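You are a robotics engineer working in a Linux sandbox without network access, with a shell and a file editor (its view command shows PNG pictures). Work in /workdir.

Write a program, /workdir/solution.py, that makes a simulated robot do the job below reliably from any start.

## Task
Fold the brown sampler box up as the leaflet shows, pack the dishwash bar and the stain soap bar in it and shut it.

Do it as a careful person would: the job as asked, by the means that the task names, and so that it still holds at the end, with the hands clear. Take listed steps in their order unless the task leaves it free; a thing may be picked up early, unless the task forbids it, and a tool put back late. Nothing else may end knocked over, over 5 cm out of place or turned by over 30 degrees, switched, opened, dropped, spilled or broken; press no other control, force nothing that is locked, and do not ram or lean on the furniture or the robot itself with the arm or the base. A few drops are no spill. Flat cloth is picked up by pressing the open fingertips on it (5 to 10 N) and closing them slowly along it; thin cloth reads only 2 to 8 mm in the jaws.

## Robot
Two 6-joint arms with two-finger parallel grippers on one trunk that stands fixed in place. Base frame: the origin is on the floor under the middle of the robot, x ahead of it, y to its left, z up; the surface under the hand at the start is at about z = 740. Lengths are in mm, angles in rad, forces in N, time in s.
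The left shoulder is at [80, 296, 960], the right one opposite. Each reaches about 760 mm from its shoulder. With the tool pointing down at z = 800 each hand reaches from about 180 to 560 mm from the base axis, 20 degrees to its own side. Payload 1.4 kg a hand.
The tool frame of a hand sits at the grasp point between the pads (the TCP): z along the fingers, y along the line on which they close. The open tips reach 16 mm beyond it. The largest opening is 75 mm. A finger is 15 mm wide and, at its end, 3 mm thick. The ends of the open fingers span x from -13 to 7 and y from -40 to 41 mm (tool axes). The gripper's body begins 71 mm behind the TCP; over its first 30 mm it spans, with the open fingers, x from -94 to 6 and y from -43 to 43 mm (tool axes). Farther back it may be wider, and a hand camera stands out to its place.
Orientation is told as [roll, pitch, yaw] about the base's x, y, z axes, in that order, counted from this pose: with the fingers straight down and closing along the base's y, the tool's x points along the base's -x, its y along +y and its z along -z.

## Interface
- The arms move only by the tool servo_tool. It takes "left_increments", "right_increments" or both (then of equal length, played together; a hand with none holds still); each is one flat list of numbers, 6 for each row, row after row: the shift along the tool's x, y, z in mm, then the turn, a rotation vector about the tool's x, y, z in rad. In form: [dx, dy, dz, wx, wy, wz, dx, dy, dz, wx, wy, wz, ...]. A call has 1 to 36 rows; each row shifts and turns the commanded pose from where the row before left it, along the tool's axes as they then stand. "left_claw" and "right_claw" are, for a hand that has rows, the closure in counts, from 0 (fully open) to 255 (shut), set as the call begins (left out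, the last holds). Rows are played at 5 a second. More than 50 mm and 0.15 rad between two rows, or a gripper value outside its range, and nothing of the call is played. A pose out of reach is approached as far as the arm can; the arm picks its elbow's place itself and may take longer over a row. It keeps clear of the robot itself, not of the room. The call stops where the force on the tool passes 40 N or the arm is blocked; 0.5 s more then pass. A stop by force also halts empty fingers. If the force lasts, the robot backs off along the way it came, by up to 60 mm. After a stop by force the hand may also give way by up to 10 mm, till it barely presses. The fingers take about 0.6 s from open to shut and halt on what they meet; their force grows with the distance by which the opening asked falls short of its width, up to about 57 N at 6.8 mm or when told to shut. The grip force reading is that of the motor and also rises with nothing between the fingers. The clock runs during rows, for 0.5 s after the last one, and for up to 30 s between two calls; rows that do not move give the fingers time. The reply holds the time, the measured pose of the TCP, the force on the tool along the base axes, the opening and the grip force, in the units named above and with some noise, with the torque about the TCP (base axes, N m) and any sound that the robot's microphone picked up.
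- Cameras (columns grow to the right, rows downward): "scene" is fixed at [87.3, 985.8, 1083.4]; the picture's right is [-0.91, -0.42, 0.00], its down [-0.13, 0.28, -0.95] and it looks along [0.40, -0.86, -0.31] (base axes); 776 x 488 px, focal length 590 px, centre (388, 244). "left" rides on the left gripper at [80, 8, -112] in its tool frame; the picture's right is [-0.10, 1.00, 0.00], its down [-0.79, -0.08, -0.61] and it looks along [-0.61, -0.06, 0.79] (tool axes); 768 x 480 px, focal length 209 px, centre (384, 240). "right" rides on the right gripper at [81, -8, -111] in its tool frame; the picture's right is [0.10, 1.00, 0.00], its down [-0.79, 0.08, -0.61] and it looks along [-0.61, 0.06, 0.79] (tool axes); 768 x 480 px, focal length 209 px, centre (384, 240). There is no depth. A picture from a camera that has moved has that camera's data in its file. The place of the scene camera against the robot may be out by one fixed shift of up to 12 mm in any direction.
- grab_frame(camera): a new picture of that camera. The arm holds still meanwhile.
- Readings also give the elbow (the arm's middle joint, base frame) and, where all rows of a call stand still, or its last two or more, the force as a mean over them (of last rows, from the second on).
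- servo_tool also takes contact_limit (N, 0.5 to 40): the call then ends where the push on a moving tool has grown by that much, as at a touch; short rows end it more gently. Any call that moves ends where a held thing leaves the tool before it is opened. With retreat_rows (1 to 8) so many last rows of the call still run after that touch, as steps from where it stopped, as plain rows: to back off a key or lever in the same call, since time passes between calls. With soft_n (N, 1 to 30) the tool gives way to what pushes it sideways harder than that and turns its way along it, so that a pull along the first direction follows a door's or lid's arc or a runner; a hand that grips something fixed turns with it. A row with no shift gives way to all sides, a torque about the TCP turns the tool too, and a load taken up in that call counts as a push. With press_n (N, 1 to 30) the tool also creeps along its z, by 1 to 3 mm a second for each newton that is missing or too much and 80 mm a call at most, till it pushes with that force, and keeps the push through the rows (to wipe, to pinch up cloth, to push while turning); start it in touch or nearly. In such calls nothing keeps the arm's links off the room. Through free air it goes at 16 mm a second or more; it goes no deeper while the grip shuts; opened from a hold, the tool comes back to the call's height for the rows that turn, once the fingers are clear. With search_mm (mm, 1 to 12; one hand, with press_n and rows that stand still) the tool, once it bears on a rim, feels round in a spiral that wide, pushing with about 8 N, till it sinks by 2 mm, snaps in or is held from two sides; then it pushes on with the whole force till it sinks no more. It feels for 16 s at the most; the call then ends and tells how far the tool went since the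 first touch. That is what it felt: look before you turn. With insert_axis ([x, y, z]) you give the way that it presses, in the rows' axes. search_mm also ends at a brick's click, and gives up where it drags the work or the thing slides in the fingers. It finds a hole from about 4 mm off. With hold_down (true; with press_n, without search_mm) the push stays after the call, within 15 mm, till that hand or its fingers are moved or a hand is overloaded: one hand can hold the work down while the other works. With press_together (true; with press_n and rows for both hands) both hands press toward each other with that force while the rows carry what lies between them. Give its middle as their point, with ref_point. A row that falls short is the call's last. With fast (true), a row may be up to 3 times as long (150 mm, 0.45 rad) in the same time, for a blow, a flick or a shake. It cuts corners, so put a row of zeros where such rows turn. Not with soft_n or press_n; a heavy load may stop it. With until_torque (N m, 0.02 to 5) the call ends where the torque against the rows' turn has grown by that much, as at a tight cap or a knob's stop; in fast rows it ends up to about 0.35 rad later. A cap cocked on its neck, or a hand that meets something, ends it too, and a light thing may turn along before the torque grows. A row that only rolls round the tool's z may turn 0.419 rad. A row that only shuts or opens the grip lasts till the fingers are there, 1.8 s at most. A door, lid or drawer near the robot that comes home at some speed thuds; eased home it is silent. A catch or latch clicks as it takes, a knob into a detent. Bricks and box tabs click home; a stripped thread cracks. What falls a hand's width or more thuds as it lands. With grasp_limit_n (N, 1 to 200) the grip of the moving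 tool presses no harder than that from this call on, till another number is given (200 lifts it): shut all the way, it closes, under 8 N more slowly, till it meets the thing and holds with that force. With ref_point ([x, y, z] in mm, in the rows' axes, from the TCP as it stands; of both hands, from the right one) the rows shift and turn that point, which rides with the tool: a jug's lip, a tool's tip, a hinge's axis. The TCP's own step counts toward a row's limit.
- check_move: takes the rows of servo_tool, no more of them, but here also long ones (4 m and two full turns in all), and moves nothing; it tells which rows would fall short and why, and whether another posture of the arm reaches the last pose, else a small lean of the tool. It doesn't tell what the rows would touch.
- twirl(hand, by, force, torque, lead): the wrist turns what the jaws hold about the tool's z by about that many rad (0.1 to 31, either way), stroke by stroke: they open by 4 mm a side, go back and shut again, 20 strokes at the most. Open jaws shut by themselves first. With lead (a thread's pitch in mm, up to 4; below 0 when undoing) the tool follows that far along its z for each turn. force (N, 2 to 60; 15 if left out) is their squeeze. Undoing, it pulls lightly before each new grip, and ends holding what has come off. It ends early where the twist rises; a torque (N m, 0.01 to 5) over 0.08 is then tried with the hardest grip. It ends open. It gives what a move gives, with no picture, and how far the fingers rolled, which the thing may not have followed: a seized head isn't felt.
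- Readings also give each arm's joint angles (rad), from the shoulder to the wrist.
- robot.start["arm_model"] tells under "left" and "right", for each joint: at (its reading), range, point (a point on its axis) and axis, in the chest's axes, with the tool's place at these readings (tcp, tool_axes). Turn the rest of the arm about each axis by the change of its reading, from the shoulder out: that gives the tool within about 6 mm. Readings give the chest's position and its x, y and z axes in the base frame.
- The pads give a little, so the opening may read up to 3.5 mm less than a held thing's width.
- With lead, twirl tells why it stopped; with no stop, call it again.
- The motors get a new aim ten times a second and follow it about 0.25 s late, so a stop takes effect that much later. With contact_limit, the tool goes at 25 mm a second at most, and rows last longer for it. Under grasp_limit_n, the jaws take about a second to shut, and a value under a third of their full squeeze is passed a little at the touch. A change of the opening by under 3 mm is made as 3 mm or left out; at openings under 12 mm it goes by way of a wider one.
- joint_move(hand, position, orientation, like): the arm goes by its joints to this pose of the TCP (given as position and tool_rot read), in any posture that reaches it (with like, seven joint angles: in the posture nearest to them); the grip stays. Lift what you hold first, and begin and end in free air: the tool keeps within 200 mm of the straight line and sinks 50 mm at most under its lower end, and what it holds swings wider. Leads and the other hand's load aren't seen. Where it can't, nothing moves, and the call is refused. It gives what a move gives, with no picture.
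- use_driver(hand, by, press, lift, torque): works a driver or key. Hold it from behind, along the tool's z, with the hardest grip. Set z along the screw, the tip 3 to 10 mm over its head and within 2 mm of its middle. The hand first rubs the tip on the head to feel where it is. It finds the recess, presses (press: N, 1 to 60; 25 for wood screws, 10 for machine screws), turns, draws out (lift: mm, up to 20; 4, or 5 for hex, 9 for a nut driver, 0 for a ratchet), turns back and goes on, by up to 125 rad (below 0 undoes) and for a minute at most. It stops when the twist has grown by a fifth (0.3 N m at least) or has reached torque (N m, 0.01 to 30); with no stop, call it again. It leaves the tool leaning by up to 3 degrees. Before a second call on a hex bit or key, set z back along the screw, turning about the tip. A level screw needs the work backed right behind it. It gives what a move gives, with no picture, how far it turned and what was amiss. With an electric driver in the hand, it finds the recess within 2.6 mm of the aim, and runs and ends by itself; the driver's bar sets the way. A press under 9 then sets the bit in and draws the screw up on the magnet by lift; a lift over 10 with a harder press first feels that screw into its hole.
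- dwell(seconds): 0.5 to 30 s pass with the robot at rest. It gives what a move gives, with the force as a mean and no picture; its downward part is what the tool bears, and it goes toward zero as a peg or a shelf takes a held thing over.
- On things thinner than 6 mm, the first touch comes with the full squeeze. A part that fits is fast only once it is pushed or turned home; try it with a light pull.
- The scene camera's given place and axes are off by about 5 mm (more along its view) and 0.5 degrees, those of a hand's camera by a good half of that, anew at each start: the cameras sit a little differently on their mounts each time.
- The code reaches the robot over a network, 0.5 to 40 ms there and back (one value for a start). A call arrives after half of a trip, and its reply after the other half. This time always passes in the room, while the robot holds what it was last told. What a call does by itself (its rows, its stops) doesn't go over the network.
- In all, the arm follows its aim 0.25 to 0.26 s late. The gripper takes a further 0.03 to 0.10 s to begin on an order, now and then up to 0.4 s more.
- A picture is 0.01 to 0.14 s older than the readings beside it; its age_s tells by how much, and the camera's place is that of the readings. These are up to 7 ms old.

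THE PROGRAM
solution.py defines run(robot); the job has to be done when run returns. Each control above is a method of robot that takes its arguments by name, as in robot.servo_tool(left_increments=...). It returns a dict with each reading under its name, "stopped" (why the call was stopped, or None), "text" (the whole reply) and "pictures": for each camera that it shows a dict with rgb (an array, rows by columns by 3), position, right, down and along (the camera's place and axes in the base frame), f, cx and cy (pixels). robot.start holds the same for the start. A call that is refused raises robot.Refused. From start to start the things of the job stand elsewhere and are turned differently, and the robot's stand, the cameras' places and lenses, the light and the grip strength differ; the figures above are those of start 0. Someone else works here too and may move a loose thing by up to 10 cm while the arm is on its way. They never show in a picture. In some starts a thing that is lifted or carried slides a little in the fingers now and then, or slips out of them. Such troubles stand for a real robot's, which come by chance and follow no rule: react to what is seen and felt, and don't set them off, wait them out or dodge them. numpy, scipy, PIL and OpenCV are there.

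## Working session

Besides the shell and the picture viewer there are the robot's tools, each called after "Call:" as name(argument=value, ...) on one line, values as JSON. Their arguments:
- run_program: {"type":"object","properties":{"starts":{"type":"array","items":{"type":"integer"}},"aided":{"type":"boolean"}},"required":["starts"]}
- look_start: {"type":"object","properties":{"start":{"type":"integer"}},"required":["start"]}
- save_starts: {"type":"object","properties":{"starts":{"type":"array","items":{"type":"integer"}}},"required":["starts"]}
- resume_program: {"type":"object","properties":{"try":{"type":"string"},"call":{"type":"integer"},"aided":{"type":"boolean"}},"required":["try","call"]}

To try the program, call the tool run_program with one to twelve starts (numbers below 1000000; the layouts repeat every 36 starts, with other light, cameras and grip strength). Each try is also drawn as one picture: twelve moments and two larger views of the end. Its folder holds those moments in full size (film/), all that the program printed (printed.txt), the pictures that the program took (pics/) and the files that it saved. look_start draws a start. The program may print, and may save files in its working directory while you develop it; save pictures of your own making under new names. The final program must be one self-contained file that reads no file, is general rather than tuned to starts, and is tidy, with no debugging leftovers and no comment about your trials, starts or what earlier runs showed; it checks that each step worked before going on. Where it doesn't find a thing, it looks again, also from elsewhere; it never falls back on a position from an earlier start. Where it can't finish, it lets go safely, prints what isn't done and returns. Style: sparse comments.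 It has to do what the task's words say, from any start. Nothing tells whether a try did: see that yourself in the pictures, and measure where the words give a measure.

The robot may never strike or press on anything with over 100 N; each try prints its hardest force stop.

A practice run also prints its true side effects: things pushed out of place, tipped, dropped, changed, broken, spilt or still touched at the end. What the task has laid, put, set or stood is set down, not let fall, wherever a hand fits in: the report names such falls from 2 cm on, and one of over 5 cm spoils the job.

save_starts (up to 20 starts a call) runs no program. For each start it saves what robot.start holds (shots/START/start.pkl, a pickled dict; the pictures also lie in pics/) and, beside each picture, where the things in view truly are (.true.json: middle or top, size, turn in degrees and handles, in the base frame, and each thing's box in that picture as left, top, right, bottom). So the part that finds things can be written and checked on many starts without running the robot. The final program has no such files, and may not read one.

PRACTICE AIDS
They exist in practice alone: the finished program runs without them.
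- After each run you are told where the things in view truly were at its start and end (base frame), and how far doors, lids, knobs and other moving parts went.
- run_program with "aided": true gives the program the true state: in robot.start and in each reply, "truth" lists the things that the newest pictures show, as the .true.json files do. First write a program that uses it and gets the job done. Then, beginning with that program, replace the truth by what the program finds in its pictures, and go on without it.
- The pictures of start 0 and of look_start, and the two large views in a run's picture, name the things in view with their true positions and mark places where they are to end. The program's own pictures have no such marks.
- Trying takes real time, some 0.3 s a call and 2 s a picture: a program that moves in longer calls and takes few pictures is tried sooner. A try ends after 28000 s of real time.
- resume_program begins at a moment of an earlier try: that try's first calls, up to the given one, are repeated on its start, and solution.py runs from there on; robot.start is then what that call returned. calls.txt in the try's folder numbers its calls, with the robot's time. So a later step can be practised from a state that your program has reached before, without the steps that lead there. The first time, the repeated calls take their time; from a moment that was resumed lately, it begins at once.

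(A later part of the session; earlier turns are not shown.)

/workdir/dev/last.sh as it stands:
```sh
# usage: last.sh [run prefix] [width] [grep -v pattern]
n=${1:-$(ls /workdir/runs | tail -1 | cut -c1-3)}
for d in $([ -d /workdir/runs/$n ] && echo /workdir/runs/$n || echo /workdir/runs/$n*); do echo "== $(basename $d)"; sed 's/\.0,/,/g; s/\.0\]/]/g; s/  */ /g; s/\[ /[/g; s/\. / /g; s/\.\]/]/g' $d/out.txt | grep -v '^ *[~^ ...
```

Call:
run_program(starts=[36,37,39,40,42,43,44,46], aided=true)

```text
start 36: the program ran to its end; ended at 1341 s after 930 calls; force stops 0; side effects: none; picture: runs/061_start36/film.png
truly, at the start (base frame, mm): brown sampler box middle [488.0, 236.0, 741.0], turned 18.0 degrees; dishwash bar middle [364.0, -214.0, 749.0], turned -69.0 degrees; brown sampler box inside top [488.0, 238.0, 743.0], turned 18.0 degrees; stain soap bar middle [553.0, -215.0, 749.0], turned 106.0 degrees; brown sampler box left side middle [378.0, 201.0, 741.0], turned to -0.0 degrees (shut 90.0, open 0.0); brown sampler box left front ear middle [411.0, 99.0, 741.0], turned to -0.0 degrees (shut 90.0, open 0.0); brown sampler box left back ear middle [345.0, 304.0, 741.0], turned to 0.0 degrees (shut 90.0, open 0.0); brown sampler box front wall middle [522.0, 131.0, 741.0], turned to -0.0 degrees (shut 90.0, open 0.0); brown sampler box back wall middle [454.0, 342.0, 741.0], turned to -0.0 degrees (shut 90.0, open 0.0); brown sampler box wall top middle [532.0, 100.0, 741.0], turned to -0.0 degrees (shut 90.0, open 0.0); brown sampler box inner wall middle [541.0, 70.0, 741.0], turned to 0.0 degrees (shut 90.0, open 0.0); brown sampler box left lid wing middle [322.0, 414.0, 741.0], turned to 0.0 degrees (shut 90.0, open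 0.0); brown sampler box right side middle [598.0, 272.0, 741.0], turned to -0.0 degrees (shut 90.0, open 0.0); brown sampler box lid middle [422.0, 443.0, 741.0], turned to 0.0 degrees (shut 90.0, open 0.0); brown sampler box right front ear middle [631.0, 169.0, 741.0], turned to -0.0 degrees (shut 90.0, open 0.0); brown sampler box right back ear middle [565.0, 374.0, 741.0], turned to 0.0 degrees (shut 90.0, open 0.0)
truly, at the end (base frame, mm): brown sampler box middle [353.0, 45.0, 741.0], turned 3.0 degrees; dishwash bar middle [385.0, 46.0, 752.0], turned 94.0 degrees; brown sampler box inside top [353.0, 47.0, 743.0], turned 3.0 degrees; stain soap bar middle [319.0, 46.0, 752.0], turned -87.0 degrees; brown sampler box wall top middle [357.0, -33.0, 800.0], turned to 88.7 degrees (shut 90.0, open 0.0); brown sampler box left front ear middle [299.0, -35.0, 771.0], turned to 89.6 degrees (shut 90.0, open 0.0); brown sampler box front wall middle [357.0, -36.0, 771.0], turned to 89.5 degrees (shut 90.0, open 0.0); brown sampler box inner wall middle [356.0, -29.0, 771.0], turned to 90.6 degrees (shut 90.0, open 0.0); brown sampler box lid flap middle [356.0, -25.0, 775.0], turned to 87.7 degrees (shut 90.0, open 0.0); brown sampler box left back ear middle [292.0, 121.0, 771.0], turned to 89.6 degrees (shut 90.0, open 0.0); brown sampler box back wall middle [349.0, 128.0, 771.0], turned to 87.8 degrees (shut 90.0, open 0.0); brown sampler box right back ear middle [407.0, 126.0, 771.0], turned to 89.5 degrees (shut 90.0, open 0.0); brown sampler box left side middle [266.0, 42.0, 771.0], turned to 89.3 degrees (shut 90.0, open 0.0); brown sampler box left lid wing middle [271.0, 46.0, 777.0], turned to 89.5 degrees (shut 90.0, open 0.0); brown sampler box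 lid middle [353.0, 53.0, 800.0], turned to 92.1 degrees (shut 90.0, open 0.0); brown sampler box right lid wing middle [433.0, 53.0, 777.0], turned to 94.7 degrees (shut 90.0, open 0.0)
truly, parts that move: brown sampler box left side turns from 90 (shut) to 0 (open) degrees: -0 at the start, -0 to 143 on the way, 89.3 at the end; brown sampler box left front ear turns from 90 (shut) to 0 (open) degrees: -0 at the start, -14.1 to 172.1 on the way, 89.6 at the end; brown sampler box left back ear turns from 90 (shut) to 0 (open) degrees: 0 at the start, -14.3 to 172.1 on the way, 89.6 at the end; brown sampler box front wall turns from 90 (shut) to 0 (open) degrees: -0 at the start, -0.2 to 90.5 on the way, 89.5 at the end; brown sampler box back wall turns from 90 (shut) to 0 (open) degrees: -0 at the start, -2.2 to 90.4 on the way, 87.8 at the end; brown sampler box wall top turns from 90 (shut) to 0 (open) degrees: -0 at the start, -0.7 to 90.4 on the way, 88.7 at the end; brown sampler box inner wall turns from 90 (shut) to 0 (open) degrees: 0 at the start, -0.1 to 125.7 on the way, 90.6 at the end; brown sampler box left lid wing turns from 90 (shut) to 0 (open) degrees: 0 at the start, 0 to 172 on the way, 89.5 at the end

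start 37: the program ran to its end; ended at 835 s after 550 calls; force stops 0; side effects: sampler front is still touched; sampler inner is still touched; picture: runs/061_start37/film.png
truly, at the start (base frame, mm): brown sampler box middle [378.0, 344.0, 741.0], turned 0.0 degrees; dishwash bar middle [299.0, -233.0, 749.0], turned 21.0 degrees; brown sampler box inside top [378.0, 346.0, 743.0], turned 0.0 degrees; stain soap bar middle [479.0, -234.0, 749.0], turned -166.0 degrees; brown sampler box left side middle [262.0, 344.0, 741.0], turned to -0.0 degrees (shut 90.0, open 0.0); brown sampler box left front ear middle [263.0, 236.0, 741.0], turned to -0.0 degrees (shut 90.0, open 0.0); brown sampler box front wall middle [378.0, 233.0, 741.0], turned to -0.0 degrees (shut 90.0, open 0.0); brown sampler box wall top middle [378.0, 201.0, 741.0], turned to -0.0 degrees (shut 90.0, open 0.0); brown sampler box left back ear middle [262.0, 452.0, 741.0], turned to 0.0 degrees (shut 90.0, open 0.0); brown sampler box back wall middle [378.0, 455.0, 741.0], turned to -0.0 degrees (shut 90.0, open 0.0); brown sampler box inner wall middle [378.0, 169.0, 741.0], turned to 0.0 degrees (shut 90.0, open 0.0); brown sampler box right side middle [494.0, 345.0, 741.0], turned to -0.0 degrees (shut 90.0, open 0.0); brown sampler box right front ear middle [494.0, 237.0, 741.0], turned to -0.0 degrees (shut 90.0, open 0.0); brown sampler box right back ear middle [493.0, 452.0, 741.0], turned to 0.0 degrees (shut 90.0, open 0.0); brown sampler box left lid wing middle [273.0, 564.0, 741.0], turned to 0.0 degrees (shut 90.0, open 0.0); brown sampler box lid middle [377.0, 560.0, 741.0], turned to 0.0 degrees (shut 90.0, open 0.0)
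truly, at the end (base frame, mm): brown sampler box middle [365.0, 39.0, 742.0], turned 1.0 degrees; dishwash bar middle [299.0, -233.0, 749.0], turned 21.0 degrees; brown sampler box inside top [364.0, 41.0, 743.0], turned 1.0 degrees; stain soap bar middle [479.0, -234.0, 749.0], turned -166.0 degrees; brown sampler box front wall middle [366.0, -42.0, 771.0], turned to 89.9 degrees (shut 90.0, open 0.0); brown sampler box inner wall middle [366.0, -36.0, 772.0], turned to 96.9 degrees (shut 90.0, open 0.0); brown sampler box wall top middle [366.0, -39.0, 800.0], turned to 83.6 degrees (shut 90.0, open 0.0); brown sampler box left front ear middle [309.0, -41.0, 771.0], turned to 89.6 degrees (shut 90.0, open 0.0); brown sampler box right side middle [451.0, 41.0, 771.0], turned to 89.0 degrees (shut 90.0, open 0.0); brown sampler box left side middle [278.0, 37.0, 771.0], turned to 89.1 degrees (shut 90.0, open 0.0); brown sampler box left back ear middle [305.0, 116.0, 771.0], turned to 90.2 degrees (shut 90.0, open 0.0); brown sampler box right back ear middle [421.0, 123.0, 771.0], turned to 80.9 degrees (shut 90.0, open 0.0); brown sampler box back wall middle [362.0, 150.0, 742.0], turned to 1.8 degrees (shut 90.0, open 0.0); brown sampler box lid middle [360.0, 250.0, 771.0], turned to 19.2 degrees (shut 90.0, open 0.0); brown sampler box left lid wing middle [255.0, 251.0, 772.0], turned to 0.2 degrees (shut 90.0, open 0.0); brown sampler box lid flap middle [357.0, 344.0, 807.0], turned to 0.1 degrees (shut 90.0, open 0.0)
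truly, parts that move: brown sampler box left side turns from 90 (shut) to 0 (open) degrees: -0 at the start, -0 to 147.5 on the way, 89.1 at the end; brown sampler box left front ear turns from 90 (shut) to 0 (open) degrees: -0 at the start, -26.8 to 172.1 on the way, 89.6 at the end; brown sampler box front wall turns from 90 (shut) to 0 (open) degrees: -0 at the start, -0.8 to 90.5 on the way, 89.9 at the end; brown sampler box wall top turns from 90 (shut) to 0 (open) degrees: -0 at the start, -0.9 to 90 on the way, 83.6 at the end; brown sampler box left back ear turns from 90 (shut) to 0 (open) degrees: 0 at the start, -27.1 to 172.1 on the way, 90.2 at the end; brown sampler box back wall turns from 90 (shut) to 0 (open) degrees: -0 at the start, -2.3 to 2 on the way, 1.8 at the end; brown sampler box inner wall turns from 90 (shut) to 0 (open) degrees: 0 at the start, 0 to 130.4 on the way, 96.9 at the end; brown sampler box right side turns from 90 (shut) to 0 (open) degrees: -0 at the start, -0 to 146.9 on the way, 89 at the end

start 39: the program ran to its end; ended at 1323 s after 921 calls; force stops 1, the hardest at 40 N; side effects: none; picture: runs/061_start39/film.png
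truly, at the start (base frame, mm): brown sampler box middle [387.0, 181.0, 741.0], turned 22.0 degrees; dishwash bar middle [340.0, -275.0, 749.0], turned 78.0 degrees; brown sampler box inside top [387.0, 182.0, 743.0], turned 22.0 degrees; stain soap bar middle [466.0, -262.0, 749.0], turned -20.0 degrees; brown sampler box lid flap middle [270.0, 475.0, 741.0], turned to 0.0 degrees (shut 90.0, open 0.0); brown sampler box lid middle [307.0, 381.0, 741.0], turned to -0.0 degrees (shut 90.0, open 0.0); brown sampler box left lid wing middle [209.0, 346.0, 741.0], turned to 0.0 degrees (shut 90.0, open 0.0); brown sampler box right lid wing middle [403.0, 423.0, 741.0], turned to 0.0 degrees (shut 90.0, open 0.0); brown sampler box back wall middle [346.0, 283.0, 741.0], turned to -0.0 degrees (shut 90.0, open 0.0); brown sampler box left back ear middle [240.0, 238.0, 741.0], turned to 0.0 degrees (shut 90.0, open 0.0); brown sampler box right back ear middle [455.0, 323.0, 741.0], turned to 0.0 degrees (shut 90.0, open 0.0); brown sampler box left side middle [280.0, 138.0, 741.0], turned to -0.0 degrees (shut 90.0, open 0.0); brown sampler box right side middle [495.0, 224.0, 741.0], turned to -0.0 degrees (shut 90.0, open 0.0)
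truly, at the end (base frame, mm): brown sampler box middle [364.0, 43.0, 741.0], turned 2.0 degrees; dishwash bar middle [396.0, 41.0, 752.0], turned 92.0 degrees; brown sampler box inside top [364.0, 45.0, 743.0], turned 2.0 degrees; stain soap bar middle [330.0, 38.0, 752.0], turned 92.0 degrees; brown sampler box wall top middle [367.0, -35.0, 800.0], turned to 88.2 degrees (shut 90.0, open 0.0); brown sampler box left front ear middle [310.0, -37.0, 771.0], turned to 89.6 degrees (shut 90.0, open 0.0); brown sampler box front wall middle [367.0, -38.0, 771.0], turned to 89.5 degrees (shut 90.0, open 0.0); brown sampler box inner wall middle [367.0, -31.0, 771.0], turned to 91.0 degrees (shut 90.0, open 0.0); brown sampler box lid flap middle [367.0, -27.0, 775.0], turned to 87.8 degrees (shut 90.0, open 0.0); brown sampler box left back ear middle [304.0, 119.0, 771.0], turned to 89.7 degrees (shut 90.0, open 0.0); brown sampler box back wall middle [361.0, 126.0, 771.0], turned to 87.8 degrees (shut 90.0, open 0.0); brown sampler box right back ear middle [418.0, 124.0, 771.0], turned to 89.5 degrees (shut 90.0, open 0.0); brown sampler box left side middle [277.0, 40.0, 771.0], turned to 89.3 degrees (shut 90.0, open 0.0); brown sampler box left lid wing middle [282.0, 44.0, 777.0], turned to 89.3 degrees (shut 90.0, open 0.0); brown sampler box lid middle [364.0, 50.0, 800.0], turned to 92.1 degrees (shut 90.0, open 0.0); brown sampler box right lid wing middle [444.0, 50.0, 777.0], turned to 95.0 degrees (shut 90.0, open 0.0)
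truly, parts that move: brown sampler box lid flap turns from 90 (shut) to 0 (open) degrees: 0 at the start, 0 to 136.6 on the way, 87.8 at the end; brown sampler box lid turns from 90 (shut) to 0 (open) degrees: -0 at the start, -1.7 to 92.1 on the way, 92.1 at the end; brown sampler box left lid wing turns from 90 (shut) to 0 (open) degrees: 0 at the start, 0 to 170.1 on the way, 89.3 at the end; brown sampler box right lid wing turns from 90 (shut) to 0 (open) degrees: 0 at the start, 0 to 162.5 on the way, 95 at the end; brown sampler box back wall turns from 90 (shut) to 0 (open) degrees: -0 at the start, -2.3 to 90.4 on the way, 87.8 at the end; brown sampler box left back ear turns from 90 (shut) to 0 (open) degrees: 0 at the start, -26.5 to 172.1 on the way, 89.7 at the end; brown sampler box right back ear turns from 90 (shut) to 0 (open) degrees: 0 at the start, -25 to 172.1 on the way, 89.5 at the end; brown sampler box left side turns from 90 (shut) to 0 (open) degrees: -0 at the start, -0 to 147.3 on the way, 89.3 at the end

start 40: the program ran to its end; ended at 1334 s after 893 calls; force stops 0; side effects: none; picture: runs/061_start40/film.png
truly, at the start (base frame, mm): brown sampler box middle [494.0, 226.0, 741.0], turned 140.0 degrees; dishwash bar middle [358.0, -318.0, 749.0], turned -124.0 degrees; brown sampler box inside top [493.0, 225.0, 743.0], turned 140.0 degrees; stain soap bar middle [500.0, -302.0, 749.0], turned -93.0 degrees; brown sampler box right side middle [406.0, 301.0, 741.0], turned to -0.0 degrees (shut 90.0, open 0.0); brown sampler box right front ear middle [476.0, 383.0, 741.0], turned to -0.0 degrees (shut 90.0, open 0.0); brown sampler box right back ear middle [336.0, 219.0, 741.0], turned to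 0.0 degrees (shut 90.0, open 0.0); brown sampler box right lid wing middle [272.0, 126.0, 741.0], turned to 0.0 degrees (shut 90.0, open 0.0); brown sampler box front wall middle [566.0, 310.0, 741.0], turned to -0.0 degrees (shut 90.0, open 0.0); brown sampler box wall top middle [587.0, 335.0, 741.0], turned to 0.0 degrees (shut 90.0, open 0.0); brown sampler box back wall middle [422.0, 142.0, 741.0], turned to -0.0 degrees (shut 90.0, open 0.0); brown sampler box inner wall middle [607.0, 359.0, 741.0], turned to 0.0 degrees (shut 90.0, open 0.0)
truly, at the end (base frame, mm): brown sampler box middle [360.0, 41.0, 741.0], turned 1.0 degrees; dishwash bar middle [391.0, 40.0, 752.0], turned -86.0 degrees; brown sampler box inside top [360.0, 42.0, 743.0], turned 1.0 degrees; stain soap bar middle [325.0, 38.0, 752.0], turned -90.0 degrees; brown sampler box wall top middle [361.0, -38.0, 800.0], turned to 88.0 degrees (shut 90.0, open 0.0); brown sampler box left front ear middle [304.0, -38.0, 771.0], turned to 89.6 degrees (shut 90.0, open 0.0); brown sampler box front wall middle [361.0, -41.0, 771.0], turned to 89.5 degrees (shut 90.0, open 0.0); brown sampler box inner wall middle [361.0, -34.0, 771.0], turned to 91.3 degrees (shut 90.0, open 0.0); brown sampler box lid flap middle [361.0, -30.0, 774.0], turned to 87.5 degrees (shut 90.0, open 0.0); brown sampler box left back ear middle [302.0, 118.0, 771.0], turned to 89.5 degrees (shut 90.0, open 0.0); brown sampler box back wall middle [359.0, 123.0, 771.0], turned to 87.9 degrees (shut 90.0, open 0.0); brown sampler box right back ear middle [417.0, 120.0, 771.0], turned to 89.7 degrees (shut 90.0, open 0.0); brown sampler box left side middle [273.0, 40.0, 771.0], turned to 89.4 degrees (shut 90.0, open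 0.0); brown sampler box left lid wing middle [283.0, 43.0, 777.0], turned to 102.3 degrees (shut 90.0, open 0.0); brown sampler box lid middle [360.0, 48.0, 799.0], turned to 92.4 degrees (shut 90.0, open 0.0); brown sampler box right lid wing middle [440.0, 45.0, 777.0], turned to 96.6 degrees (shut 90.0, open 0.0)
truly, parts that move: brown sampler box right side turns from 90 (shut) to 0 (open) degrees: -0 at the start, -0 to 146.6 on the way, 89.4 at the end; brown sampler box right front ear turns from 90 (shut) to 0 (open) degrees: -0 at the start, -24.2 to 172.1 on the way, 89.6 at the end; brown sampler box right back ear turns from 90 (shut) to 0 (open) degrees: 0 at the start, -24.5 to 172.1 on the way, 89.7 at the end; brown sampler box right lid wing turns from 90 (shut) to 0 (open) degrees: 0 at the start, 0 to 165 on the way, 96.6 at the end; brown sampler box front wall turns from 90 (shut) to 0 (open) degrees: -0 at the start, -0.8 to 90.5 on the way, 89.5 at the end; brown sampler box wall top turns from 90 (shut) to 0 (open) degrees: 0 at the start, -1.5 to 89.7 on the way, 88 at the end; brown sampler box back wall turns from 90 (shut) to 0 (open) degrees: -0 at the start, -2.2 to 90.4 on the way, 87.9 at the end; brown sampler box inner wall turns from 90 (shut) to 0 (open) degrees: 0 at the start, 0 to 133.5 on the way, 91.3 at the end

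start 42: the program ran to its end; ended at 1463 s after 1010 calls; force stops 3, the hardest at 42 N; side effects: none; picture: runs/061_start42/film.png
truly, at the start (base frame, mm): brown sampler box middle [468.0, 211.0, 741.0], turned -5.0 degrees; dishwash bar middle [466.0, -197.0, 749.0], turned -20.0 degrees; brown sampler box inside top [468.0, 212.0, 743.0], turned -5.0 degrees; stain soap bar middle [594.0, -228.0, 749.0], turned 8.0 degrees; brown sampler box left lid wing middle [384.0, 439.0, 741.0], turned to 0.0 degrees (shut 90.0, open 0.0); brown sampler box lid flap middle [497.0, 526.0, 741.0], turned to 0.0 degrees (shut 90.0, open 0.0); brown sampler box lid middle [488.0, 426.0, 741.0], turned to 0.0 degrees (shut 90.0, open 0.0); brown sampler box left back ear middle [363.0, 329.0, 741.0], turned to 0.0 degrees (shut 90.0, open 0.0); brown sampler box back wall middle [478.0, 321.0, 741.0], turned to -0.0 degrees (shut 90.0, open 0.0); brown sampler box right lid wing middle [592.0, 420.0, 741.0], turned to 0.0 degrees (shut 90.0, open 0.0); brown sampler box left side middle [353.0, 221.0, 741.0], turned to -0.0 degrees (shut 90.0, open 0.0); brown sampler box right back ear middle [593.0, 307.0, 741.0], turned to 0.0 degrees (shut 90.0, open 0.0)
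truly, at the end (base frame, mm): brown sampler box middle [371.0, 29.0, 741.0], turned 2.0 degrees; dishwash bar middle [400.0, 27.0, 752.0], turned 91.0 degrees; brown sampler box inside top [371.0, 31.0, 743.0], turned 2.0 degrees; stain soap bar middle [335.0, 24.0, 752.0], turned 93.0 degrees; brown sampler box wall top middle [374.0, -49.0, 800.0], turned to 87.2 degrees (shut 90.0, open 0.0); brown sampler box left front ear middle [318.0, -51.0, 770.0], turned to 89.6 degrees (shut 90.0, open 0.0); brown sampler box front wall middle [374.0, -53.0, 771.0], turned to 89.5 degrees (shut 90.0, open 0.0); brown sampler box inner wall middle [374.0, -45.0, 771.0], turned to 92.1 degrees (shut 90.0, open 0.0); brown sampler box lid flap middle [374.0, -41.0, 777.0], turned to 88.2 degrees (shut 90.0, open 0.0); brown sampler box back wall middle [368.0, 112.0, 771.0], turned to 87.8 degrees (shut 90.0, open 0.0); brown sampler box left back ear middle [312.0, 106.0, 770.0], turned to 89.5 degrees (shut 90.0, open 0.0); brown sampler box right back ear middle [425.0, 110.0, 771.0], turned to 89.5 degrees (shut 90.0, open 0.0); brown sampler box left side middle [285.0, 26.0, 771.0], turned to 91.3 degrees (shut 90.0, open 0.0); brown sampler box left lid wing middle [293.0, 30.0, 778.0], turned to 101.6 degrees (shut 90.0, open 0.0); brown sampler box lid middle [371.0, 36.0, 800.0], turned to 91.6 degrees (shut 90.0, open 0.0); brown sampler box right lid wing middle [450.0, 36.0, 778.0], turned to 96.9 degrees (shut 90.0, open 0.0)
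truly, parts that move: brown sampler box left lid wing turns from 90 (shut) to 0 (open) degrees: 0 at the start, 0 to 170.5 on the way, 101.6 at the end; brown sampler box lid flap turns from 90 (shut) to 0 (open) degrees: 0 at the start, 0 to 136.4 on the way, 88.2 at the end; brown sampler box lid turns from 90 (shut) to 0 (open) degrees: 0 at the start, -3 to 92.9 on the way, 91.6 at the end; brown sampler box left back ear turns from 90 (shut) to 0 (open) degrees: 0 at the start, -25.4 to 172.1 on the way, 89.5 at the end; brown sampler box back wall turns from 90 (shut) to 0 (open) degrees: -0 at the start, -2.3 to 90.4 on the way, 87.8 at the end; brown sampler box right lid wing turns from 90 (shut) to 0 (open) degrees: 0 at the start, 0 to 165.6 on the way, 96.9 at the end; brown sampler box left side turns from 90 (shut) to 0 (open) degrees: -0 at the start, -0 to 146.9 on the way, 91.3 at the end; brown sampler box right back ear turns from 90 (shut) to 0 (open) degrees: 0 at the start, -26.9 to 172.1 on the way, 89.5 at the end

start 43: the program ran to its end; ended at 1439 s after 969 calls; force stops 0; side effects: none; picture: runs/061_start43/film.png
truly, at the start (base frame, mm): brown sampler box middle [450.0, 190.0, 741.0], turned 152.0 degrees; dishwash bar middle [332.0, -190.0, 749.0], turned -8.0 degrees; brown sampler box inside top [449.0, 188.0, 743.0], turned 152.0 degrees; stain soap bar middle [467.0, -188.0, 749.0], turned -38.0 degrees; brown sampler box right side middle [347.0, 244.0, 741.0], turned to -0.0 degrees (shut 90.0, open 0.0); brown sampler box right back ear middle [297.0, 149.0, 741.0], turned to 0.0 degrees (shut 90.0, open 0.0); brown sampler box back wall middle [398.0, 92.0, 741.0], turned to -0.0 degrees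 (shut 90.0, open 0.0); brown sampler box right front ear middle [398.0, 339.0, 741.0], turned to -0.0 degrees (shut 90.0, open 0.0); brown sampler box front wall middle [502.0, 288.0, 741.0], turned to -0.0 degrees (shut 90.0, open 0.0); brown sampler box right lid wing middle [255.0, 44.0, 741.0], turned to 0.0 degrees (shut 90.0, open 0.0); brown sampler box wall top middle [517.0, 316.0, 741.0], turned to -0.0 degrees (shut 90.0, open 0.0); brown sampler box lid middle [348.0, -2.0, 741.0], turned to 0.0 degrees (shut 90.0, open 0.0); brown sampler box left side middle [552.0, 135.0, 741.0], turned to -0.0 degrees (shut 90.0, open 0.0); brown sampler box inner wall middle [532.0, 344.0, 741.0], turned to -0.0 degrees (shut 90.0, open 0.0); brown sampler box left back ear middle [501.0, 40.0, 741.0], turned to 0.0 degrees (shut 90.0, open 0.0); brown sampler box left front ear middle [602.0, 231.0, 741.0], turned to -0.0 degrees (shut 90.0, open 0.0)
truly, at the end (base frame, mm): brown sampler box middle [357.0, 23.0, 741.0], turned -1.0 degrees; dishwash bar middle [393.0, 22.0, 752.0], turned 89.0 degrees; brown sampler box inside top [357.0, 25.0, 743.0], turned -1.0 degrees; stain soap bar middle [325.0, 20.0, 752.0], turned 89.0 degrees; brown sampler box wall top middle [355.0, -55.0, 800.0], turned to 88.0 degrees (shut 90.0, open 0.0); brown sampler box left front ear middle [298.0, -54.0, 771.0], turned to 89.6 degrees (shut 90.0, open 0.0); brown sampler box front wall middle [355.0, -59.0, 771.0], turned to 89.5 degrees (shut 90.0, open 0.0); brown sampler box inner wall middle [355.0, -52.0, 771.0], turned to 91.3 degrees (shut 90.0, open 0.0); brown sampler box lid flap middle [356.0, -47.0, 772.0], turned to 86.6 degrees (shut 90.0, open 0.0); brown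 sampler box left back ear middle [301.0, 102.0, 771.0], turned to 89.9 degrees (shut 90.0, open 0.0); brown sampler box back wall middle [358.0, 106.0, 771.0], turned to 87.9 degrees (shut 90.0, open 0.0); brown sampler box right back ear middle [415.0, 100.0, 771.0], turned to 89.5 degrees (shut 90.0, open 0.0); brown sampler box left side middle [270.0, 25.0, 771.0], turned to 89.7 degrees (shut 90.0, open 0.0); brown sampler box left lid wing middle [275.0, 29.0, 775.0], turned to 89.3 degrees (shut 90.0, open 0.0); brown sampler box lid middle [357.0, 30.0, 798.0], turned to 93.2 degrees (shut 90.0, open 0.0); brown sampler box right lid wing middle [436.0, 26.0, 776.0], turned to 96.9 degrees (shut 90.0, open 0.0)
truly, parts that move: brown sampler box right side turns from 90 (shut) to 0 (open) degrees: -0 at the start, -0 to 146.6 on the way, 89.7 at the end; brown sampler box right back ear turns from 90 (shut) to 0 (open) degrees: 0 at the start, -24.4 to 172.1 on the way, 89.5 at the end; brown sampler box back wall turns from 90 (shut) to 0 (open) degrees: -0 at the start, -2.2 to 90.4 on the way, 87.9 at the end; brown sampler box right front ear turns from 90 (shut) to 0 (open) degrees: -0 at the start, -24.1 to 172.1 on the way, 89.6 at the end; brown sampler box front wall turns from 90 (shut) to 0 (open) degrees: -0 at the start, -0.2 to 90.5 on the way, 89.5 at the end; brown sampler box right lid wing turns from 90 (shut) to 0 (open) degrees: 0 at the start, 0 to 165.5 on the way, 96.9 at the end; brown sampler box wall top turns from 90 (shut) to 0 (open) degrees: -0 at the start, -1 to 89.6 on the way, 88 at the end; brown sampler box lid turns from 90 (shut) to 0 (open) degrees: 0 at the start, -1.3 to 93.7 on the way, 93.2 at the end

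start 44: the program ran to its end; ended at 1463 s after 999 calls; force stops 0; side effects: none; picture: runs/061_start44/film.png
truly, at the start (base frame, mm): brown sampler box middle [465.0, 196.0, 741.0], turned 10.0 degrees; dishwash bar middle [355.0, -190.0, 749.0], turned -93.0 degrees; brown sampler box inside top [464.0, 198.0, 743.0], turned 10.0 degrees; stain soap bar middle [505.0, -212.0, 749.0], turned 140.0 degrees; brown sampler box lid flap middle [410.0, 509.0, 741.0], turned to 0.0 degrees (shut 90.0, open 0.0); brown sampler box left lid wing middle [324.0, 395.0, 741.0], turned to 0.0 degrees (shut 90.0, open 0.0); brown sampler box lid middle [428.0, 409.0, 741.0], turned to 0.0 degrees (shut 90.0, open 0.0); brown sampler box right lid wing middle [530.0, 430.0, 741.0], turned to 0.0 degrees (shut 90.0, open 0.0); brown sampler box left back ear middle [332.0, 282.0, 741.0], turned to 0.0 degrees (shut 90.0, open 0.0); brown sampler box back wall middle [446.0, 305.0, 741.0], turned to -0.0 degrees (shut 90.0, open 0.0); trial disinfectant bottle middle [560.0, -755.0, 806.0], turned 40.0 degrees; brown sampler box right back ear middle [560.0, 322.0, 741.0], turned to 0.0 degrees (shut 90.0, open 0.0); trial toilet cleaner bottle middle [645.0, -744.0, 815.0], turned -70.0 degrees; brown sampler box left side middle [351.0, 176.0, 741.0], turned to -0.0 degrees (shut 90.0, open 0.0)
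truly, at the end (base frame, mm): brown sampler box middle [371.0, 31.0, 741.0], turned 0.0 degrees; dishwash bar middle [402.0, 26.0, 752.0], turned -90.0 degrees; brown sampler box inside top [371.0, 32.0, 743.0], turned 0.0 degrees; stain soap bar middle [336.0, 28.0, 752.0], turned -90.0 degrees; brown sampler box wall top middle [370.0, -48.0, 800.0], turned to 88.3 degrees (shut 90.0, open 0.0); brown sampler box left front ear middle [313.0, -48.0, 771.0], turned to 89.6 degrees (shut 90.0, open 0.0); brown sampler box front wall middle [370.0, -51.0, 771.0], turned to 89.5 degrees (shut 90.0, open 0.0); brown sampler box inner wall middle [370.0, -44.0, 771.0], turned to 91.0 degrees (shut 90.0, open 0.0); brown sampler box lid flap middle [370.0, -40.0, 773.0], turned to 86.9 degrees (shut 90.0, open 0.0); brown sampler box left back ear middle [314.0, 109.0, 771.0], turned to 89.8 degrees (shut 90.0, open 0.0); brown sampler box back wall middle [371.0, 113.0, 771.0], turned to 87.9 degrees (shut 90.0, open 0.0); brown sampler box right back ear middle [428.0, 109.0, 771.0], turned to 89.5 degrees (shut 90.0, open 0.0); brown sampler box left side middle [284.0, 31.0, 771.0], turned to 89.5 degrees (shut 90.0, open 0.0); brown sampler box left lid wing middle [288.0, 35.0, 776.0], turned to 89.3 degrees (shut 90.0, open 0.0); brown sampler box lid middle [371.0, 38.0, 798.0], turned to 92.9 degrees (shut 90.0, open 0.0); brown sampler box right lid wing middle [451.0, 34.0, 776.0], turned to 95.3 degrees (shut 90.0, open 0.0)
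truly, parts that move: brown sampler box lid flap turns from 90 (shut) to 0 (open) degrees: 0 at the start, 0 to 136.6 on the way, 86.9 at the end; brown sampler box left lid wing turns from 90 (shut) to 0 (open) degrees: 0 at the start, 0 to 170.6 on the way, 89.3 at the end; brown sampler box lid turns from 90 (shut) to 0 (open) degrees: 0 at the start, -3.3 to 93.1 on the way, 92.9 at the end; brown sampler box right lid wing turns from 90 (shut) to 0 (open) degrees: 0 at the start, 0 to 162.9 on the way, 95.3 at the end; brown sampler box left back ear turns from 90 (shut) to 0 (open) degrees: 0 at the start, -26.3 to 172.1 on the way, 89.8 at the end; brown sampler box back wall turns from 90 (shut) to 0 (open) degrees: -0 at the start, -2.3 to 90.4 on the way, 87.9 at the end; brown sampler box right back ear turns from 90 (shut) to 0 (open) degrees: 0 at the start, -26.1 to 172.1 on the way, 89.5 at the end; brown sampler box left side turns from 90 (shut) to 0 (open) degrees: -0 at the start, -0 to 147.2 on the way, 89.5 at the end

start 46: the program ran to its end; ended at 1560 s after 1065 calls; force stops 0; side effects: none; picture: runs/061_start46/film.png
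truly, at the start (base frame, mm): brown sampler box middle [476.0, 279.0, 741.0], turned 160.0 degrees; dishwash bar middle [471.0, -206.0, 749.0], turned 6.0 degrees; brown sampler box inside top [475.0, 278.0, 743.0], turned 160.0 degrees; stain soap bar middle [620.0, -205.0, 749.0], turned 43.0 degrees; brown sampler box right back ear middle [330.0, 217.0, 741.0], turned to 0.0 degrees (shut 90.0, open 0.0); brown sampler box back wall middle [438.0, 175.0, 741.0], turned to -0.0 degrees (shut 90.0, open 0.0); brown sampler box right lid wing middle [303.0, 108.0, 741.0], turned to 0.0 degrees (shut 90.0, open 0.0); brown sampler box right side middle [367.0, 319.0, 741.0], turned to -0.0 degrees (shut 90.0, open 0.0); brown sampler box lid middle [402.0, 76.0, 741.0], turned to -0.0 degrees (shut 90.0, open 0.0); brown sampler box left back ear middle [548.0, 139.0, 741.0], turned to 0.0 degrees (shut 90.0, open 0.0); brown sampler box lid flap middle [368.0, -19.0, 741.0], turned to 0.0 degrees (shut 90.0, open 0.0); brown sampler box left lid wing middle [499.0, 37.0, 741.0], turned to 0.0 degrees (shut 90.0, open 0.0); brown sampler box right front ear middle [404.0, 420.0, 741.0], turned to -0.0 degrees (shut 90.0, open 0.0); brown sampler box left side middle [584.0, 240.0, 741.0], turned to -0.0 degrees (shut 90.0, open 0.0); brown sampler box front wall middle [513.0, 384.0, 741.0], turned to -0.0 degrees (shut 90.0, open 0.0); brown sampler box wall top middle [524.0, 414.0, 741.0], turned to -0.0 degrees (shut 90.0, open 0.0)
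truly, at the end (base frame, mm): brown sampler box middle [370.0, 34.0, 741.0], turned 3.0 degrees; dishwash bar middle [400.0, 31.0, 752.0], turned 94.0 degrees; brown sampler box inside top [370.0, 36.0, 743.0], turned 3.0 degrees; stain soap bar middle [334.0, 26.0, 752.0], turned 94.0 degrees; brown sampler box wall top middle [375.0, -44.0, 800.0], turned to 88.8 degrees (shut 90.0, open 0.0); brown sampler box left front ear middle [319.0, -47.0, 770.0], turned to 89.6 degrees (shut 90.0, open 0.0); brown sampler box front wall middle [375.0, -47.0, 771.0], turned to 89.5 degrees (shut 90.0, open 0.0); brown sampler box inner wall middle [375.0, -40.0, 771.0], turned to 90.5 degrees (shut 90.0, open 0.0); brown sampler box lid flap middle [374.0, -36.0, 776.0], turned to 87.9 degrees (shut 90.0, open 0.0); brown sampler box back wall middle [365.0, 117.0, 771.0], turned to 87.8 degrees (shut 90.0, open 0.0); brown sampler box left back ear middle [309.0, 109.0, 770.0], turned to 89.5 degrees (shut 90.0, open 0.0); brown sampler box right back ear middle [423.0, 116.0, 771.0], turned to 89.6 degrees (shut 90.0, open 0.0); brown sampler box left side middle [284.0, 29.0, 771.0], turned to 91.3 degrees (shut 90.0, open 0.0); brown sampler box left lid wing middle [292.0, 33.0, 778.0], turned to 101.1 degrees (shut 90.0, open 0.0); brown sampler box lid middle [370.0, 42.0, 800.0], turned to 91.9 degrees (shut 90.0, open 0.0); brown sampler box right lid wing middle [450.0, 43.0, 777.0], turned to 95.6 degrees (shut 90.0, open 0.0)
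truly, parts that move: brown sampler box right back ear turns from 90 (shut) to 0 (open) degrees: 0 at the start, -26 to 172.1 on the way, 89.6 at the end; brown sampler box back wall turns from 90 (shut) to 0 (open) degrees: -0 at the start, -2.2 to 90.4 on the way, 87.8 at the end; brown sampler box right lid wing turns from 90 (shut) to 0 (open) degrees: 0 at the start, 0 to 163.3 on the way, 95.6 at the end; brown sampler box right side turns from 90 (shut) to 0 (open) degrees: -0 at the start, -0 to 147.1 on the way, 89.5 at the end; brown sampler box lid turns from 90 (shut) to 0 (open) degrees: -0 at the start, -3 to 92.8 on the way, 91.9 at the end; brown sampler box left back ear turns from 90 (shut) to 0 (open) degrees: 0 at the start, -23 to 172.1 on the way, 89.5 at the end; brown sampler box lid flap turns from 90 (shut) to 0 (open) degrees: 0 at the start, 0 to 137.3 on the way, 87.9 at the end; brown sampler box left lid wing turns from 90 (shut) to 0 (open) degrees: 0 at the start, 0 to 169.3 on the way, 101.1 at the end
```

```bash
cd /workdir; cp dev/prog.py dev/prog_061.py; sh dev/brief.sh 061 140
```

```text
== 061_start36
 SHORT 139 fold_sides>fold_side:1236 ['left row 6 (row 6: the arm would meet']
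 SHORT 140 fold_sides>fold_side:1236 ['left row 1 (row 1: the arm would meet']
FAILED the left wing does not stand fold_lid:1439>fold_wing:1500
END RS89 LS89 RB90 LB90 RF90 LF90 FW90 TOP89 IN91 BK88 LID92 RW95 LW90 FL88
end c930 t1341 pics148 {'take': 7, 'fold_front': 5, 'fold_wing': 13}
== 061_start37
 SHORT 135 fold_sides>fold_side:1236 ['left row 8 (row 8: the arm would meet']
 SHORT 136 fold_sides>fold_side:1236 ['left row 1 (row 1: the arm would meet']
FAILED the back wall was not creased fold_lid:1437>raise_back:1465
FAILED the back wall was not creased fold_lid:1437>raise_back:1465
GAVE UP the back wall was not creased
end c550 t835 pics100 {'fold_front': 5, 'fold_lid': 4, 'raise_back': 4}
== 061_start39
 SHORT 120 fold_sides>fold_side:1236 ['left row 7 (row 7: the arm would meet']
 SHORT 121 fold_sides>fold_side:1236 ['left row 1 (row 1: the arm would meet']
 STOP 540 l 40N take>scoop:1152
FAILED the left wing does not stand fold_lid:1439>fold_wing:1500
END RS89 LS89 RB90 LB90 RF90 LF90 FW90 TOP88 IN91 BK88 LID92 RW95 LW89 FL88
end c921 t1323 pics146 {'bring': 3, 'fold_side': 5, 'take': 7, 'fold_front': 5, 'fold_wing': 13}
== 061_start40
FAILED the left wing does not stand fold_lid:1439>fold_wing:1500
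END RS89 LS89 RB90 LB90 RF90 LF90 FW90 TOP88 IN91 BK88 LID92 RW97 LW102 FL88
end c893 t1334 pics140 {'take': 7, 'fold_front': 5, 'fold_wing': 12}
== 061_start42
 STOP 125 l 40N take>pinch:1128
 STOP 138 l 42N take>scoop:1152
 STOP 165 l 40N take>scoop:1154
FAILED the left wing does not stand fold_lid:1439>fold_wing:1500
END RS89 LS91 RB90 LB90 RF90 LF90 FW90 TOP87 IN92 BK88 LID92 RW97 LW102 FL88
end c1010 t1463 pics160 {'bring': 3, 'fold_side': 6, 'take': 10, 'fold_front': 5, 'fold_wing': 12}
== 061_start43
FAILED the left wing does not stand fold_lid:1439>fold_wing:1500
END RS90 LS90 RB90 LB90 RF90 LF90 FW90 TOP88 IN91 BK88 LID93 RW97 LW89 FL87
end c969 t1439 pics154 {'take': 8, 'fold_front': 6, 'fold_wing': 13}
== 061_start44
FAILED the left wing does not stand fold_lid:1439>fold_wing:1500
END RS90 LS90 RB90 LB90 RF90 LF90 FW90 TOP88 IN91 BK88 LID93 RW95 LW89 FL87
end c999 t1463 pics158 {'bring': 3, 'fold_side': 5, 'take': 8, 'fold_front': 6, 'fold_wing': 13}
== 061_start46
FAILED the left wing does not stand fold_lid:1439>fold_wing:1500
END RS90 LS91 RB90 LB90 RF90 LF90 FW90 TOP89 IN90 BK88 LID92 RW96 LW101 FL88
end c1065 t1560 pics168 {'fold_side': 7, 'take': 10, 'bring': 5, 'fold_front': 6, 'fold_wing': 12}
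```

```bash
cd /workdir && sh dev/last.sh 061_start36 150 'F [lr]' | sed -n '/MARK fold_front/,$p' | head -70; sh dev/last.sh 061_start37 150 | sed -n '/MARK fold_ears/,$p' | head -50
```

```text
MARK fold_front c431 t621 pics86 real470 cpu27 mem188
L29 c436 t628 fold_lid q0.98 [384 59 1] e[0.5 0.5 0.2] FW90(+0) TOP89(-5) IN90(+6) /0.92
L31 c454 t660 raise_back q0.97 [361 37 0] e[2.3 -1.4 0.1] TOP89(-19) IN92(+7) BK30(+2)
L32 c463 t675 fold_wing q0.98 [345 40 2] e[-0.7 0.3 0.6] RS89(-5) BK3(+1) RW0(-0)
 slip take>pinch:1129
L33 c479 t700 take q0.98 [344 38 4] e[0.5 -1.6 -0.1] RW26(+2)
 felt r26 w2.2 [0.8 -2 ]
L34 c507 t736 fold_wing q0.98 [347 42 5] e[-1.6 -0.3 0.7] BK1(-0) RW95(-1)
L35 c513 t743 fold_wing q0.99 [398 33 -18] e[0.6 -0.4 -0 ] BK1(+1) LW0(+0)
L36 c528 t767 take q0.98 [397 33 -18] e[0.2 -1.1 0.1] LW18(+2)
 felt r31 w2.9 [-7.6 -0.4]
L37 c556 t806 fold_wing q0.99 [387 37 -16] e[2.2 0.7 -0.1] BK2(-1) LW77(-1)
 felt r32 w2.2 [-3.9 1.2]
L38 c582 t841 fold_wing q0.98 [396 36 -19] e[0.2 0 0.2] BK1(-1) LW82(-0)
 felt r32 w2.2 [-5.1 1.4]
L39 c607 t875 fold_wing q0.99 [395 35 -18] e[0.9 0.2 0.2] BK1(-1) LW83(-1)
 felt r32 w2.2 [-4.9 1.3]
L40 c632 t909 fold_wing q0.98 [395 35 -18] e[0.4 0.2 0.2] BK1(+1) LW83(+1)
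 felt r32 w2.2 [-5 0.8]
L41 c658 t944 fold_wing q0.98 [395 36 -18] e[1.1 0.7 0.1] BK1(-0) LW83(+0)
 felt r32 w2.2 [-5.9 2.4]
L42 c684 t979 fold_wing q0.98 [397 36 -18] e[0.1 0.7 1 ] BK1(+1) LW83(+1)
 felt r33 w2.2 [-4.1 1.7]
L43 c709 t1013 fold_wing q0.98 [395 36 -18] e[0 1.3 0.3] BK1(+1) LW83(+1)
 felt r32 w2.2 [-4.5 0.7]
FAILED the left wing does not stand fold_lid:1439>fold_wing:1500
L44 c739 t1054 fold_lid q0.97 [379 36 1] e[-0.7 0 0.2] FW90(+0) TOP82(+2) IN98(-1) BK1(+0) LW104(-2) /0.90
L46 c750 t1071 fold_wing q0.98 [345 40 3] e[-0.2 -0.2 0.5] BK1(+1) RW95(-1)
L47 c756 t1078 fold_wing q0.98 [396 37 -17] e[0.5 -0.2 0.2] BK1(+0) LW104(-1)
 felt r32 w2.2 [-1.2 0.3]
L48 c776 t1103 fold_wing q0.98 [396 37 -17] e[0.6 -0.2 0.9] BK4(-1) LW90(-2)
L49 c782 t1113 fold_lid_flap q0.98 [381 30 -2] e[1.1 -2.4 -0.1] TOP81(-9) FL1(+2)
 slip take>pinch:1129
L50 c798 t1138 take q0.98 [381 27 -2] e[1.5 -1.4 0.2] FW90(-6) TOP81(-7) FL22(-0)
 felt r26 w2.4 [1.5 -1.2]
L51 c820 t1171 fold_lid_flap q0.98 [374 37 0] e[1.1 -1.2 -0.1] FW90(-6) TOP80(-7) BK2(+0) FL81(-0)
L52 c833 t1194 raise_back q0.96 [359 36 1] e[2.1 -2 1.1] TOP80(-10) BK88(-57) RW95(+5)
L53 c840 t1202 fold_front q0.97 [357 38 1] e[0.1 0.7 0.8] FW90(+0) TOP79(+5) IN100(-4) /0.90 /0.85
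MARK fold_lid c848 t1214 pics132 real1035 cpu46 mem188
L56 c853 t1219 look_inside q0.95 [356 37 1] e[-0.4 -0.5 0.8] TOP89(-8) IN91(+5)
bar dish [360 -260 108] err [4.6 -3.5 -0.9] c 857
bar stai [472 -308 104] err [5.4 1.6 0.1] c 861
pack [360 -260 108] 34 True
L57 c876 t1256 look_inside q0.93 [356 37 1] e[-0.3 -1.1 0.9] LF90(-5) TOP89(-8) IN91(+5)
bar stai [472 -308 104] err [5.4 1.6 0.1] c 880
pack [472 -308 104] -34 True
L58 c895 t1288 look_inside q0.93 [356 37 1] e[-0.1 -0.5 1 ] TOP89(-8) IN91(+5)
MARK pack c895 t1288 pics144 real1078 cpu49 mem198
L59 c899 t1294 shut q0.94 [358 38 0] e[1.9 0.2 0.5] LF90(+7) IN91(+6) RW95(+16)
L60 c924 t1332 shut q0.96 [356 36 1] e[-0.6 -1.4 -0.2] IN91(+6) BK88(+1) LID92(-2) FL88(+0) /0.95
MARK shut c924 t1332 pics148 real1106 cpu51 mem198
MARK push_back c924 t1332 pics148 real1106 cpu51 mem198
END RS89 LS89 RB90 LB90 RF90 LF90 FW90 TOP89 IN91 BK88 LID92 RW95 LW90 FL88
MARK end c930 t1341 pics148 real1110 cpu51 mem198
MARK fold_ears c330 t510 pics70 real389 cpu22 mem188
L23 c335 t520 fold_front q0.98 [384 65 0] e[1.3 0.4 -0.2] 
 slip take>pinch:1129
L24 c351 t544 take q0.98 [383 63 -1] e[0.2 0.4 -0.4] IN10(+0)
L25 c366 t567 take q0.98 [384 60 -2] e[0.2 0.5 -0.3] IN17(+2)
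L26 c381 t584 fold_front q0.98 [389 96 -2] e[-0.2 0.5 -0.4] IN19(-0)
L27 c396 t602 fold_front q0.98 [376 57 -1] e[0.9 -0.1 0.2] RB80(+13) TOP11(-12) IN57(+9)
L28 c408 t616 fold_front q0.98 [374 56 -1] e[-0.1 0.2 -0.2] RB80(+13) FW36(+1) IN32(+1)
 heard: click, click fold_front>roll_front:1412
L29 c432 t647 fold_front q0.98 [381 55 2] e[-0.1 0.4 0.4] LF90(+8) FW90(+0) TOP83(+1) IN96(-0) /0.92 /0.82
 F r [1 4 29] seat_top>bear:374
 F r [2 5 33] seat_top>bear:374
MARK fold_front c440 t659 pics84 real480 cpu27 mem188
L32 c445 t666 fold_lid q0.98 [382 55 2] e[0.4 1.3 0.1] RF90(+10) FW90(-0) TOP89(-5) IN90(+6) /0.92
L34 c463 t698 raise_back q0.98 [363 31 0] e[1.3 -1.4 0.1] FW90(-7) TOP88(-16) IN92(+6) BK2(+5) LID18(-6)
FAILED the back wall was not creased fold_lid:1437>raise_back:1465
L35 c474 t712 fold_lid q0.98 [361 34 0] e[-0.6 1 -0.2] RF90(+10) FW90(+0) TOP87(-3) IN93(+3) BK2(+7) LID19(-9) LW0(-5) /0.93
L37 c492 t744 raise_back q0.98 [364 31 0] e[3 -1.7 0.3] FW90(-6) TOP87(-16) BK2(+5) LID18(-6)
FAILED the back wall was not creased fold_lid:1437>raise_back:1465
L38 c503 t757 fold_lid q0.98 [360 34 0] e[-0.7 1.4 0.2] RF90(+10) FW90(-0) TOP85(-1) IN94(+2) BK2(+6) LID18(-7) /0.93
L40 c521 t789 raise_back q0.98 [361 32 0] e[3.2 -1.8 0.4] FW90(-6) TOP85(-15) BK2(+4) LID19(-6)
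FAILED the back wall was not creased fold_lid:1437>raise_back:1465
L41 c532 t803 fold_lid q0.98 [358 35 0] e[-0.2 1.1 0.3] RF90(+10) FW90(-0) TOP84(+1) IN96(+0) BK2(+6) LID19(-8) /0.93
L43 c550 t835 raise_back q0.98 [362 32 0] e[2 -2.1 0.2] FW90(-6) TOP84(-14) BK2(+5) LID19(-6)
GAVE UP the back wall was not creased
MARK end c550 t835 pics100 real589 cpu32 mem188
```

```bash
cd /workdir && sh dev/last.sh 061_start37 150 | sed -n '/MARK fold_sides/,/MARK fold_ears/p' | head -50; grep -h 'fold_ear' runs/06[1]*/out.txt | grep -o '[RL][BF][0-9]*([-+0-9]*)' | sed 's/^..//; s/(.*//' | sort -n | uniq -c | awk '{printf "%s:%s ", $2, $1}'; echo; sed -n '/def fold_wing/,/def flatten/p' dev/prog_057.py; grep -n 'fold_wing(' dev/prog_057.py
```

```text
MARK fold_sides c179 t306 pics42 real211 cpu14 mem188
L9 c184 t316 fold_ears q0.96 [357 90 1] e[-0.8 -0.1 -0.3] 
sag r 2.4
L10 c201 t342 fold_ear q0.99 [355 67 -1] e[-1.7 -0.9 -0.6] 
L11 c211 t355 fold_ear q0.99 [352 67 0] e[-1.6 -0.1 -0.2] RB47(-1)
L12 c222 t370 fold_ear q0.98 [355 68 1] e[3.4 1.9 0.1] RS88(+6) RB91(+2)
L13 c234 t385 fold_ear q0.96 [352 66 1] e[-1.6 0.9 0.1] 
L14 c244 t397 fold_ear q0.96 [351 65 1] e[-1.3 0.5 -0.2] RF48(-1)
L15 c255 t412 fold_ear q0.96 [351 66 1] e[-1.5 1.3 -0.4] RF91(-2)
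L16 c262 t422 fold_ears q0.97 [343 67 0] e[-0.2 0.7 -0 ] RB80(+13)
L17 c274 t437 fold_ear q0.99 [378 67 -1] e[0.1 -0.1 -0.6] RB80(+11)
L18 c284 t450 fold_ear q0.99 [379 66 -1] e[-0.1 -0.1 0.2] RB80(+10) LB47(-2)
L19 c295 t465 fold_ear q0.99 [378 65 -1] e[0.1 -0 0 ] RB80(+14) LB91(-4)
L20 c307 t480 fold_ear q0.96 [379 64 -1] e[0.3 -0.9 0 ] RB80(+13)
L21 c317 t492 fold_ear q0.96 [379 66 0] e[-0.5 0.7 -0.5] RB80(+14) LF49(-1)
L22 c328 t507 fold_ear q0.96 [380 65 -1] e[0.5 -0.8 -0.6] RB80(+12) LF91(-3)
MARK fold_ears c330 t510 pics70 real389 cpu22 mem188
46:2 47:8 48:10 49:10 50:2 80:7 90:2 91:32 92:1 
    def fold_wing(self, flap, place, work):
        arm = self.left
        self.lay_lid()
        for _ in range(8):
            self.place_box(*place)
            self.expect({'back wall': (self.angle('back wall'), 5)})
            self.inspect(arm, flap)
            rest = self.angle(flap.name)
            if 85 < rest < 101:
                return
            if not self.take(arm, flap):
                continue
            if work != place:
                self.carry([arm, self.right], frame(*work))
            radius = self.feel_hinge(arm, flap)
            if rest > 100:
                self.bend(arm, flap, radius, 81, 3)
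                arm.rise(55, 40)
            else:
                arm.move([flap.held(self.B, radius, a) for a in np.linspace(97, 130, 6)])
                self.flatten(arm, flap, 171 if rest < 75 else 175)
            self.expect({flap.name: (95, 10), 'back wall': (2, 5)})
        raise Failed(f'the {flap.name} does not stand')

    def flatten(self, arm, flap, last):
1409:        self.fold_wing(WINGS[1], (345, 40, 4), (345, 40, 4))
1410:        self.fold_wing(WINGS[-1], (max(380, need - 70), 35, np.interp(need, [390, 470], [-4, -18])),
1461:    def fold_wing(self, flap, place, work):
```

```bash
cd /workdir && sed -n 1236p solution.py; sh dev/last.sh 061_start36 250 | grep -B3 -A3 SHORT | head -20; grep -n -A3 '^139\b\|^ *139[:. ]' runs/061_start36/calls.txt | cut -c1-400 | head; sh dev/last.sh 061 100 | grep -A1 'fold_ear q.*RF9' | grep -o 'fold_ear.* \[[-0-9 ]*\] e' | tr '\n' ' '
```

```text
            self.inspect(arm, flap if arm.easy(flap.tool(self.B, 25, 0)) else reverse)
L1 c102 t145 fold_side q0.98 [439 119 14] e[0.8 -0.3 -0.2] LS0(-1)
L2 c117 t168 take q0.98 [442 121 14] e[-0.8 -1 -0.2] LS16(-0)
 felt r40 w4.3 [-12.1 1.7]
 SHORT 139 fold_sides>fold_side:1236 ['left hand out of reach, approached as far as the arm can: row 6 (row 6: the arm would meet']
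 SHORT 140 fold_sides>fold_side:1236 ['left hand out of reach, approached as far as the arm can: row 1 (row 1: the arm would meet']
 SHORT 141 fold_sides>fold_side:1236 ['left hand out of reach, approached as far as the arm can: row 1 (row 1: the arm would meet']
L3 c142 t215 fold_side q0.97 [339 156 10] e[-1.3 -0.5 0.3] LS85(+0) LB-1(-0) LF-1(+2)
L4 c146 t225 fold_side q0.98 [340 155 9] e[-0.7 -1.5 -0.6] RS1(-2)
L5 c161 t247 take q0.98 [332 154 9] e[-0.5 -1.2 -0.1] RS23(-1)
139:139 214.0 s servo_tool
140-140 214.8 s servo_tool
141-141 215.4 s servo_tool
142-142 215.5 s grab_frame
fold_ear q0.97 [359 66 1] e fold_ears q0.97 [350 67 0] e fold_ear q0.96 [351 66 1] e fold_ears q0.97 [343 67 0] e fold_ear q0.97 [355 72 0] e fold_ears q0.97 [343 72 -1] e fold_ear q0.93 [361 71 0] e fold_ears q0.95 [351 72 -1] e fold_ear q0.96 [358 68 2] e fold_ears q0.96 [349 68 2] e fold_ear q0.97 [355 71 0] e fold_ears q0.97 [349 71 0] e fold_ear q0.96 [355 70 0] e fold_ears q0.96 [347 70 0] e fold_ear q0.96 [356 70 0] e fold_ears q0.96 [349 70 0] e 
```

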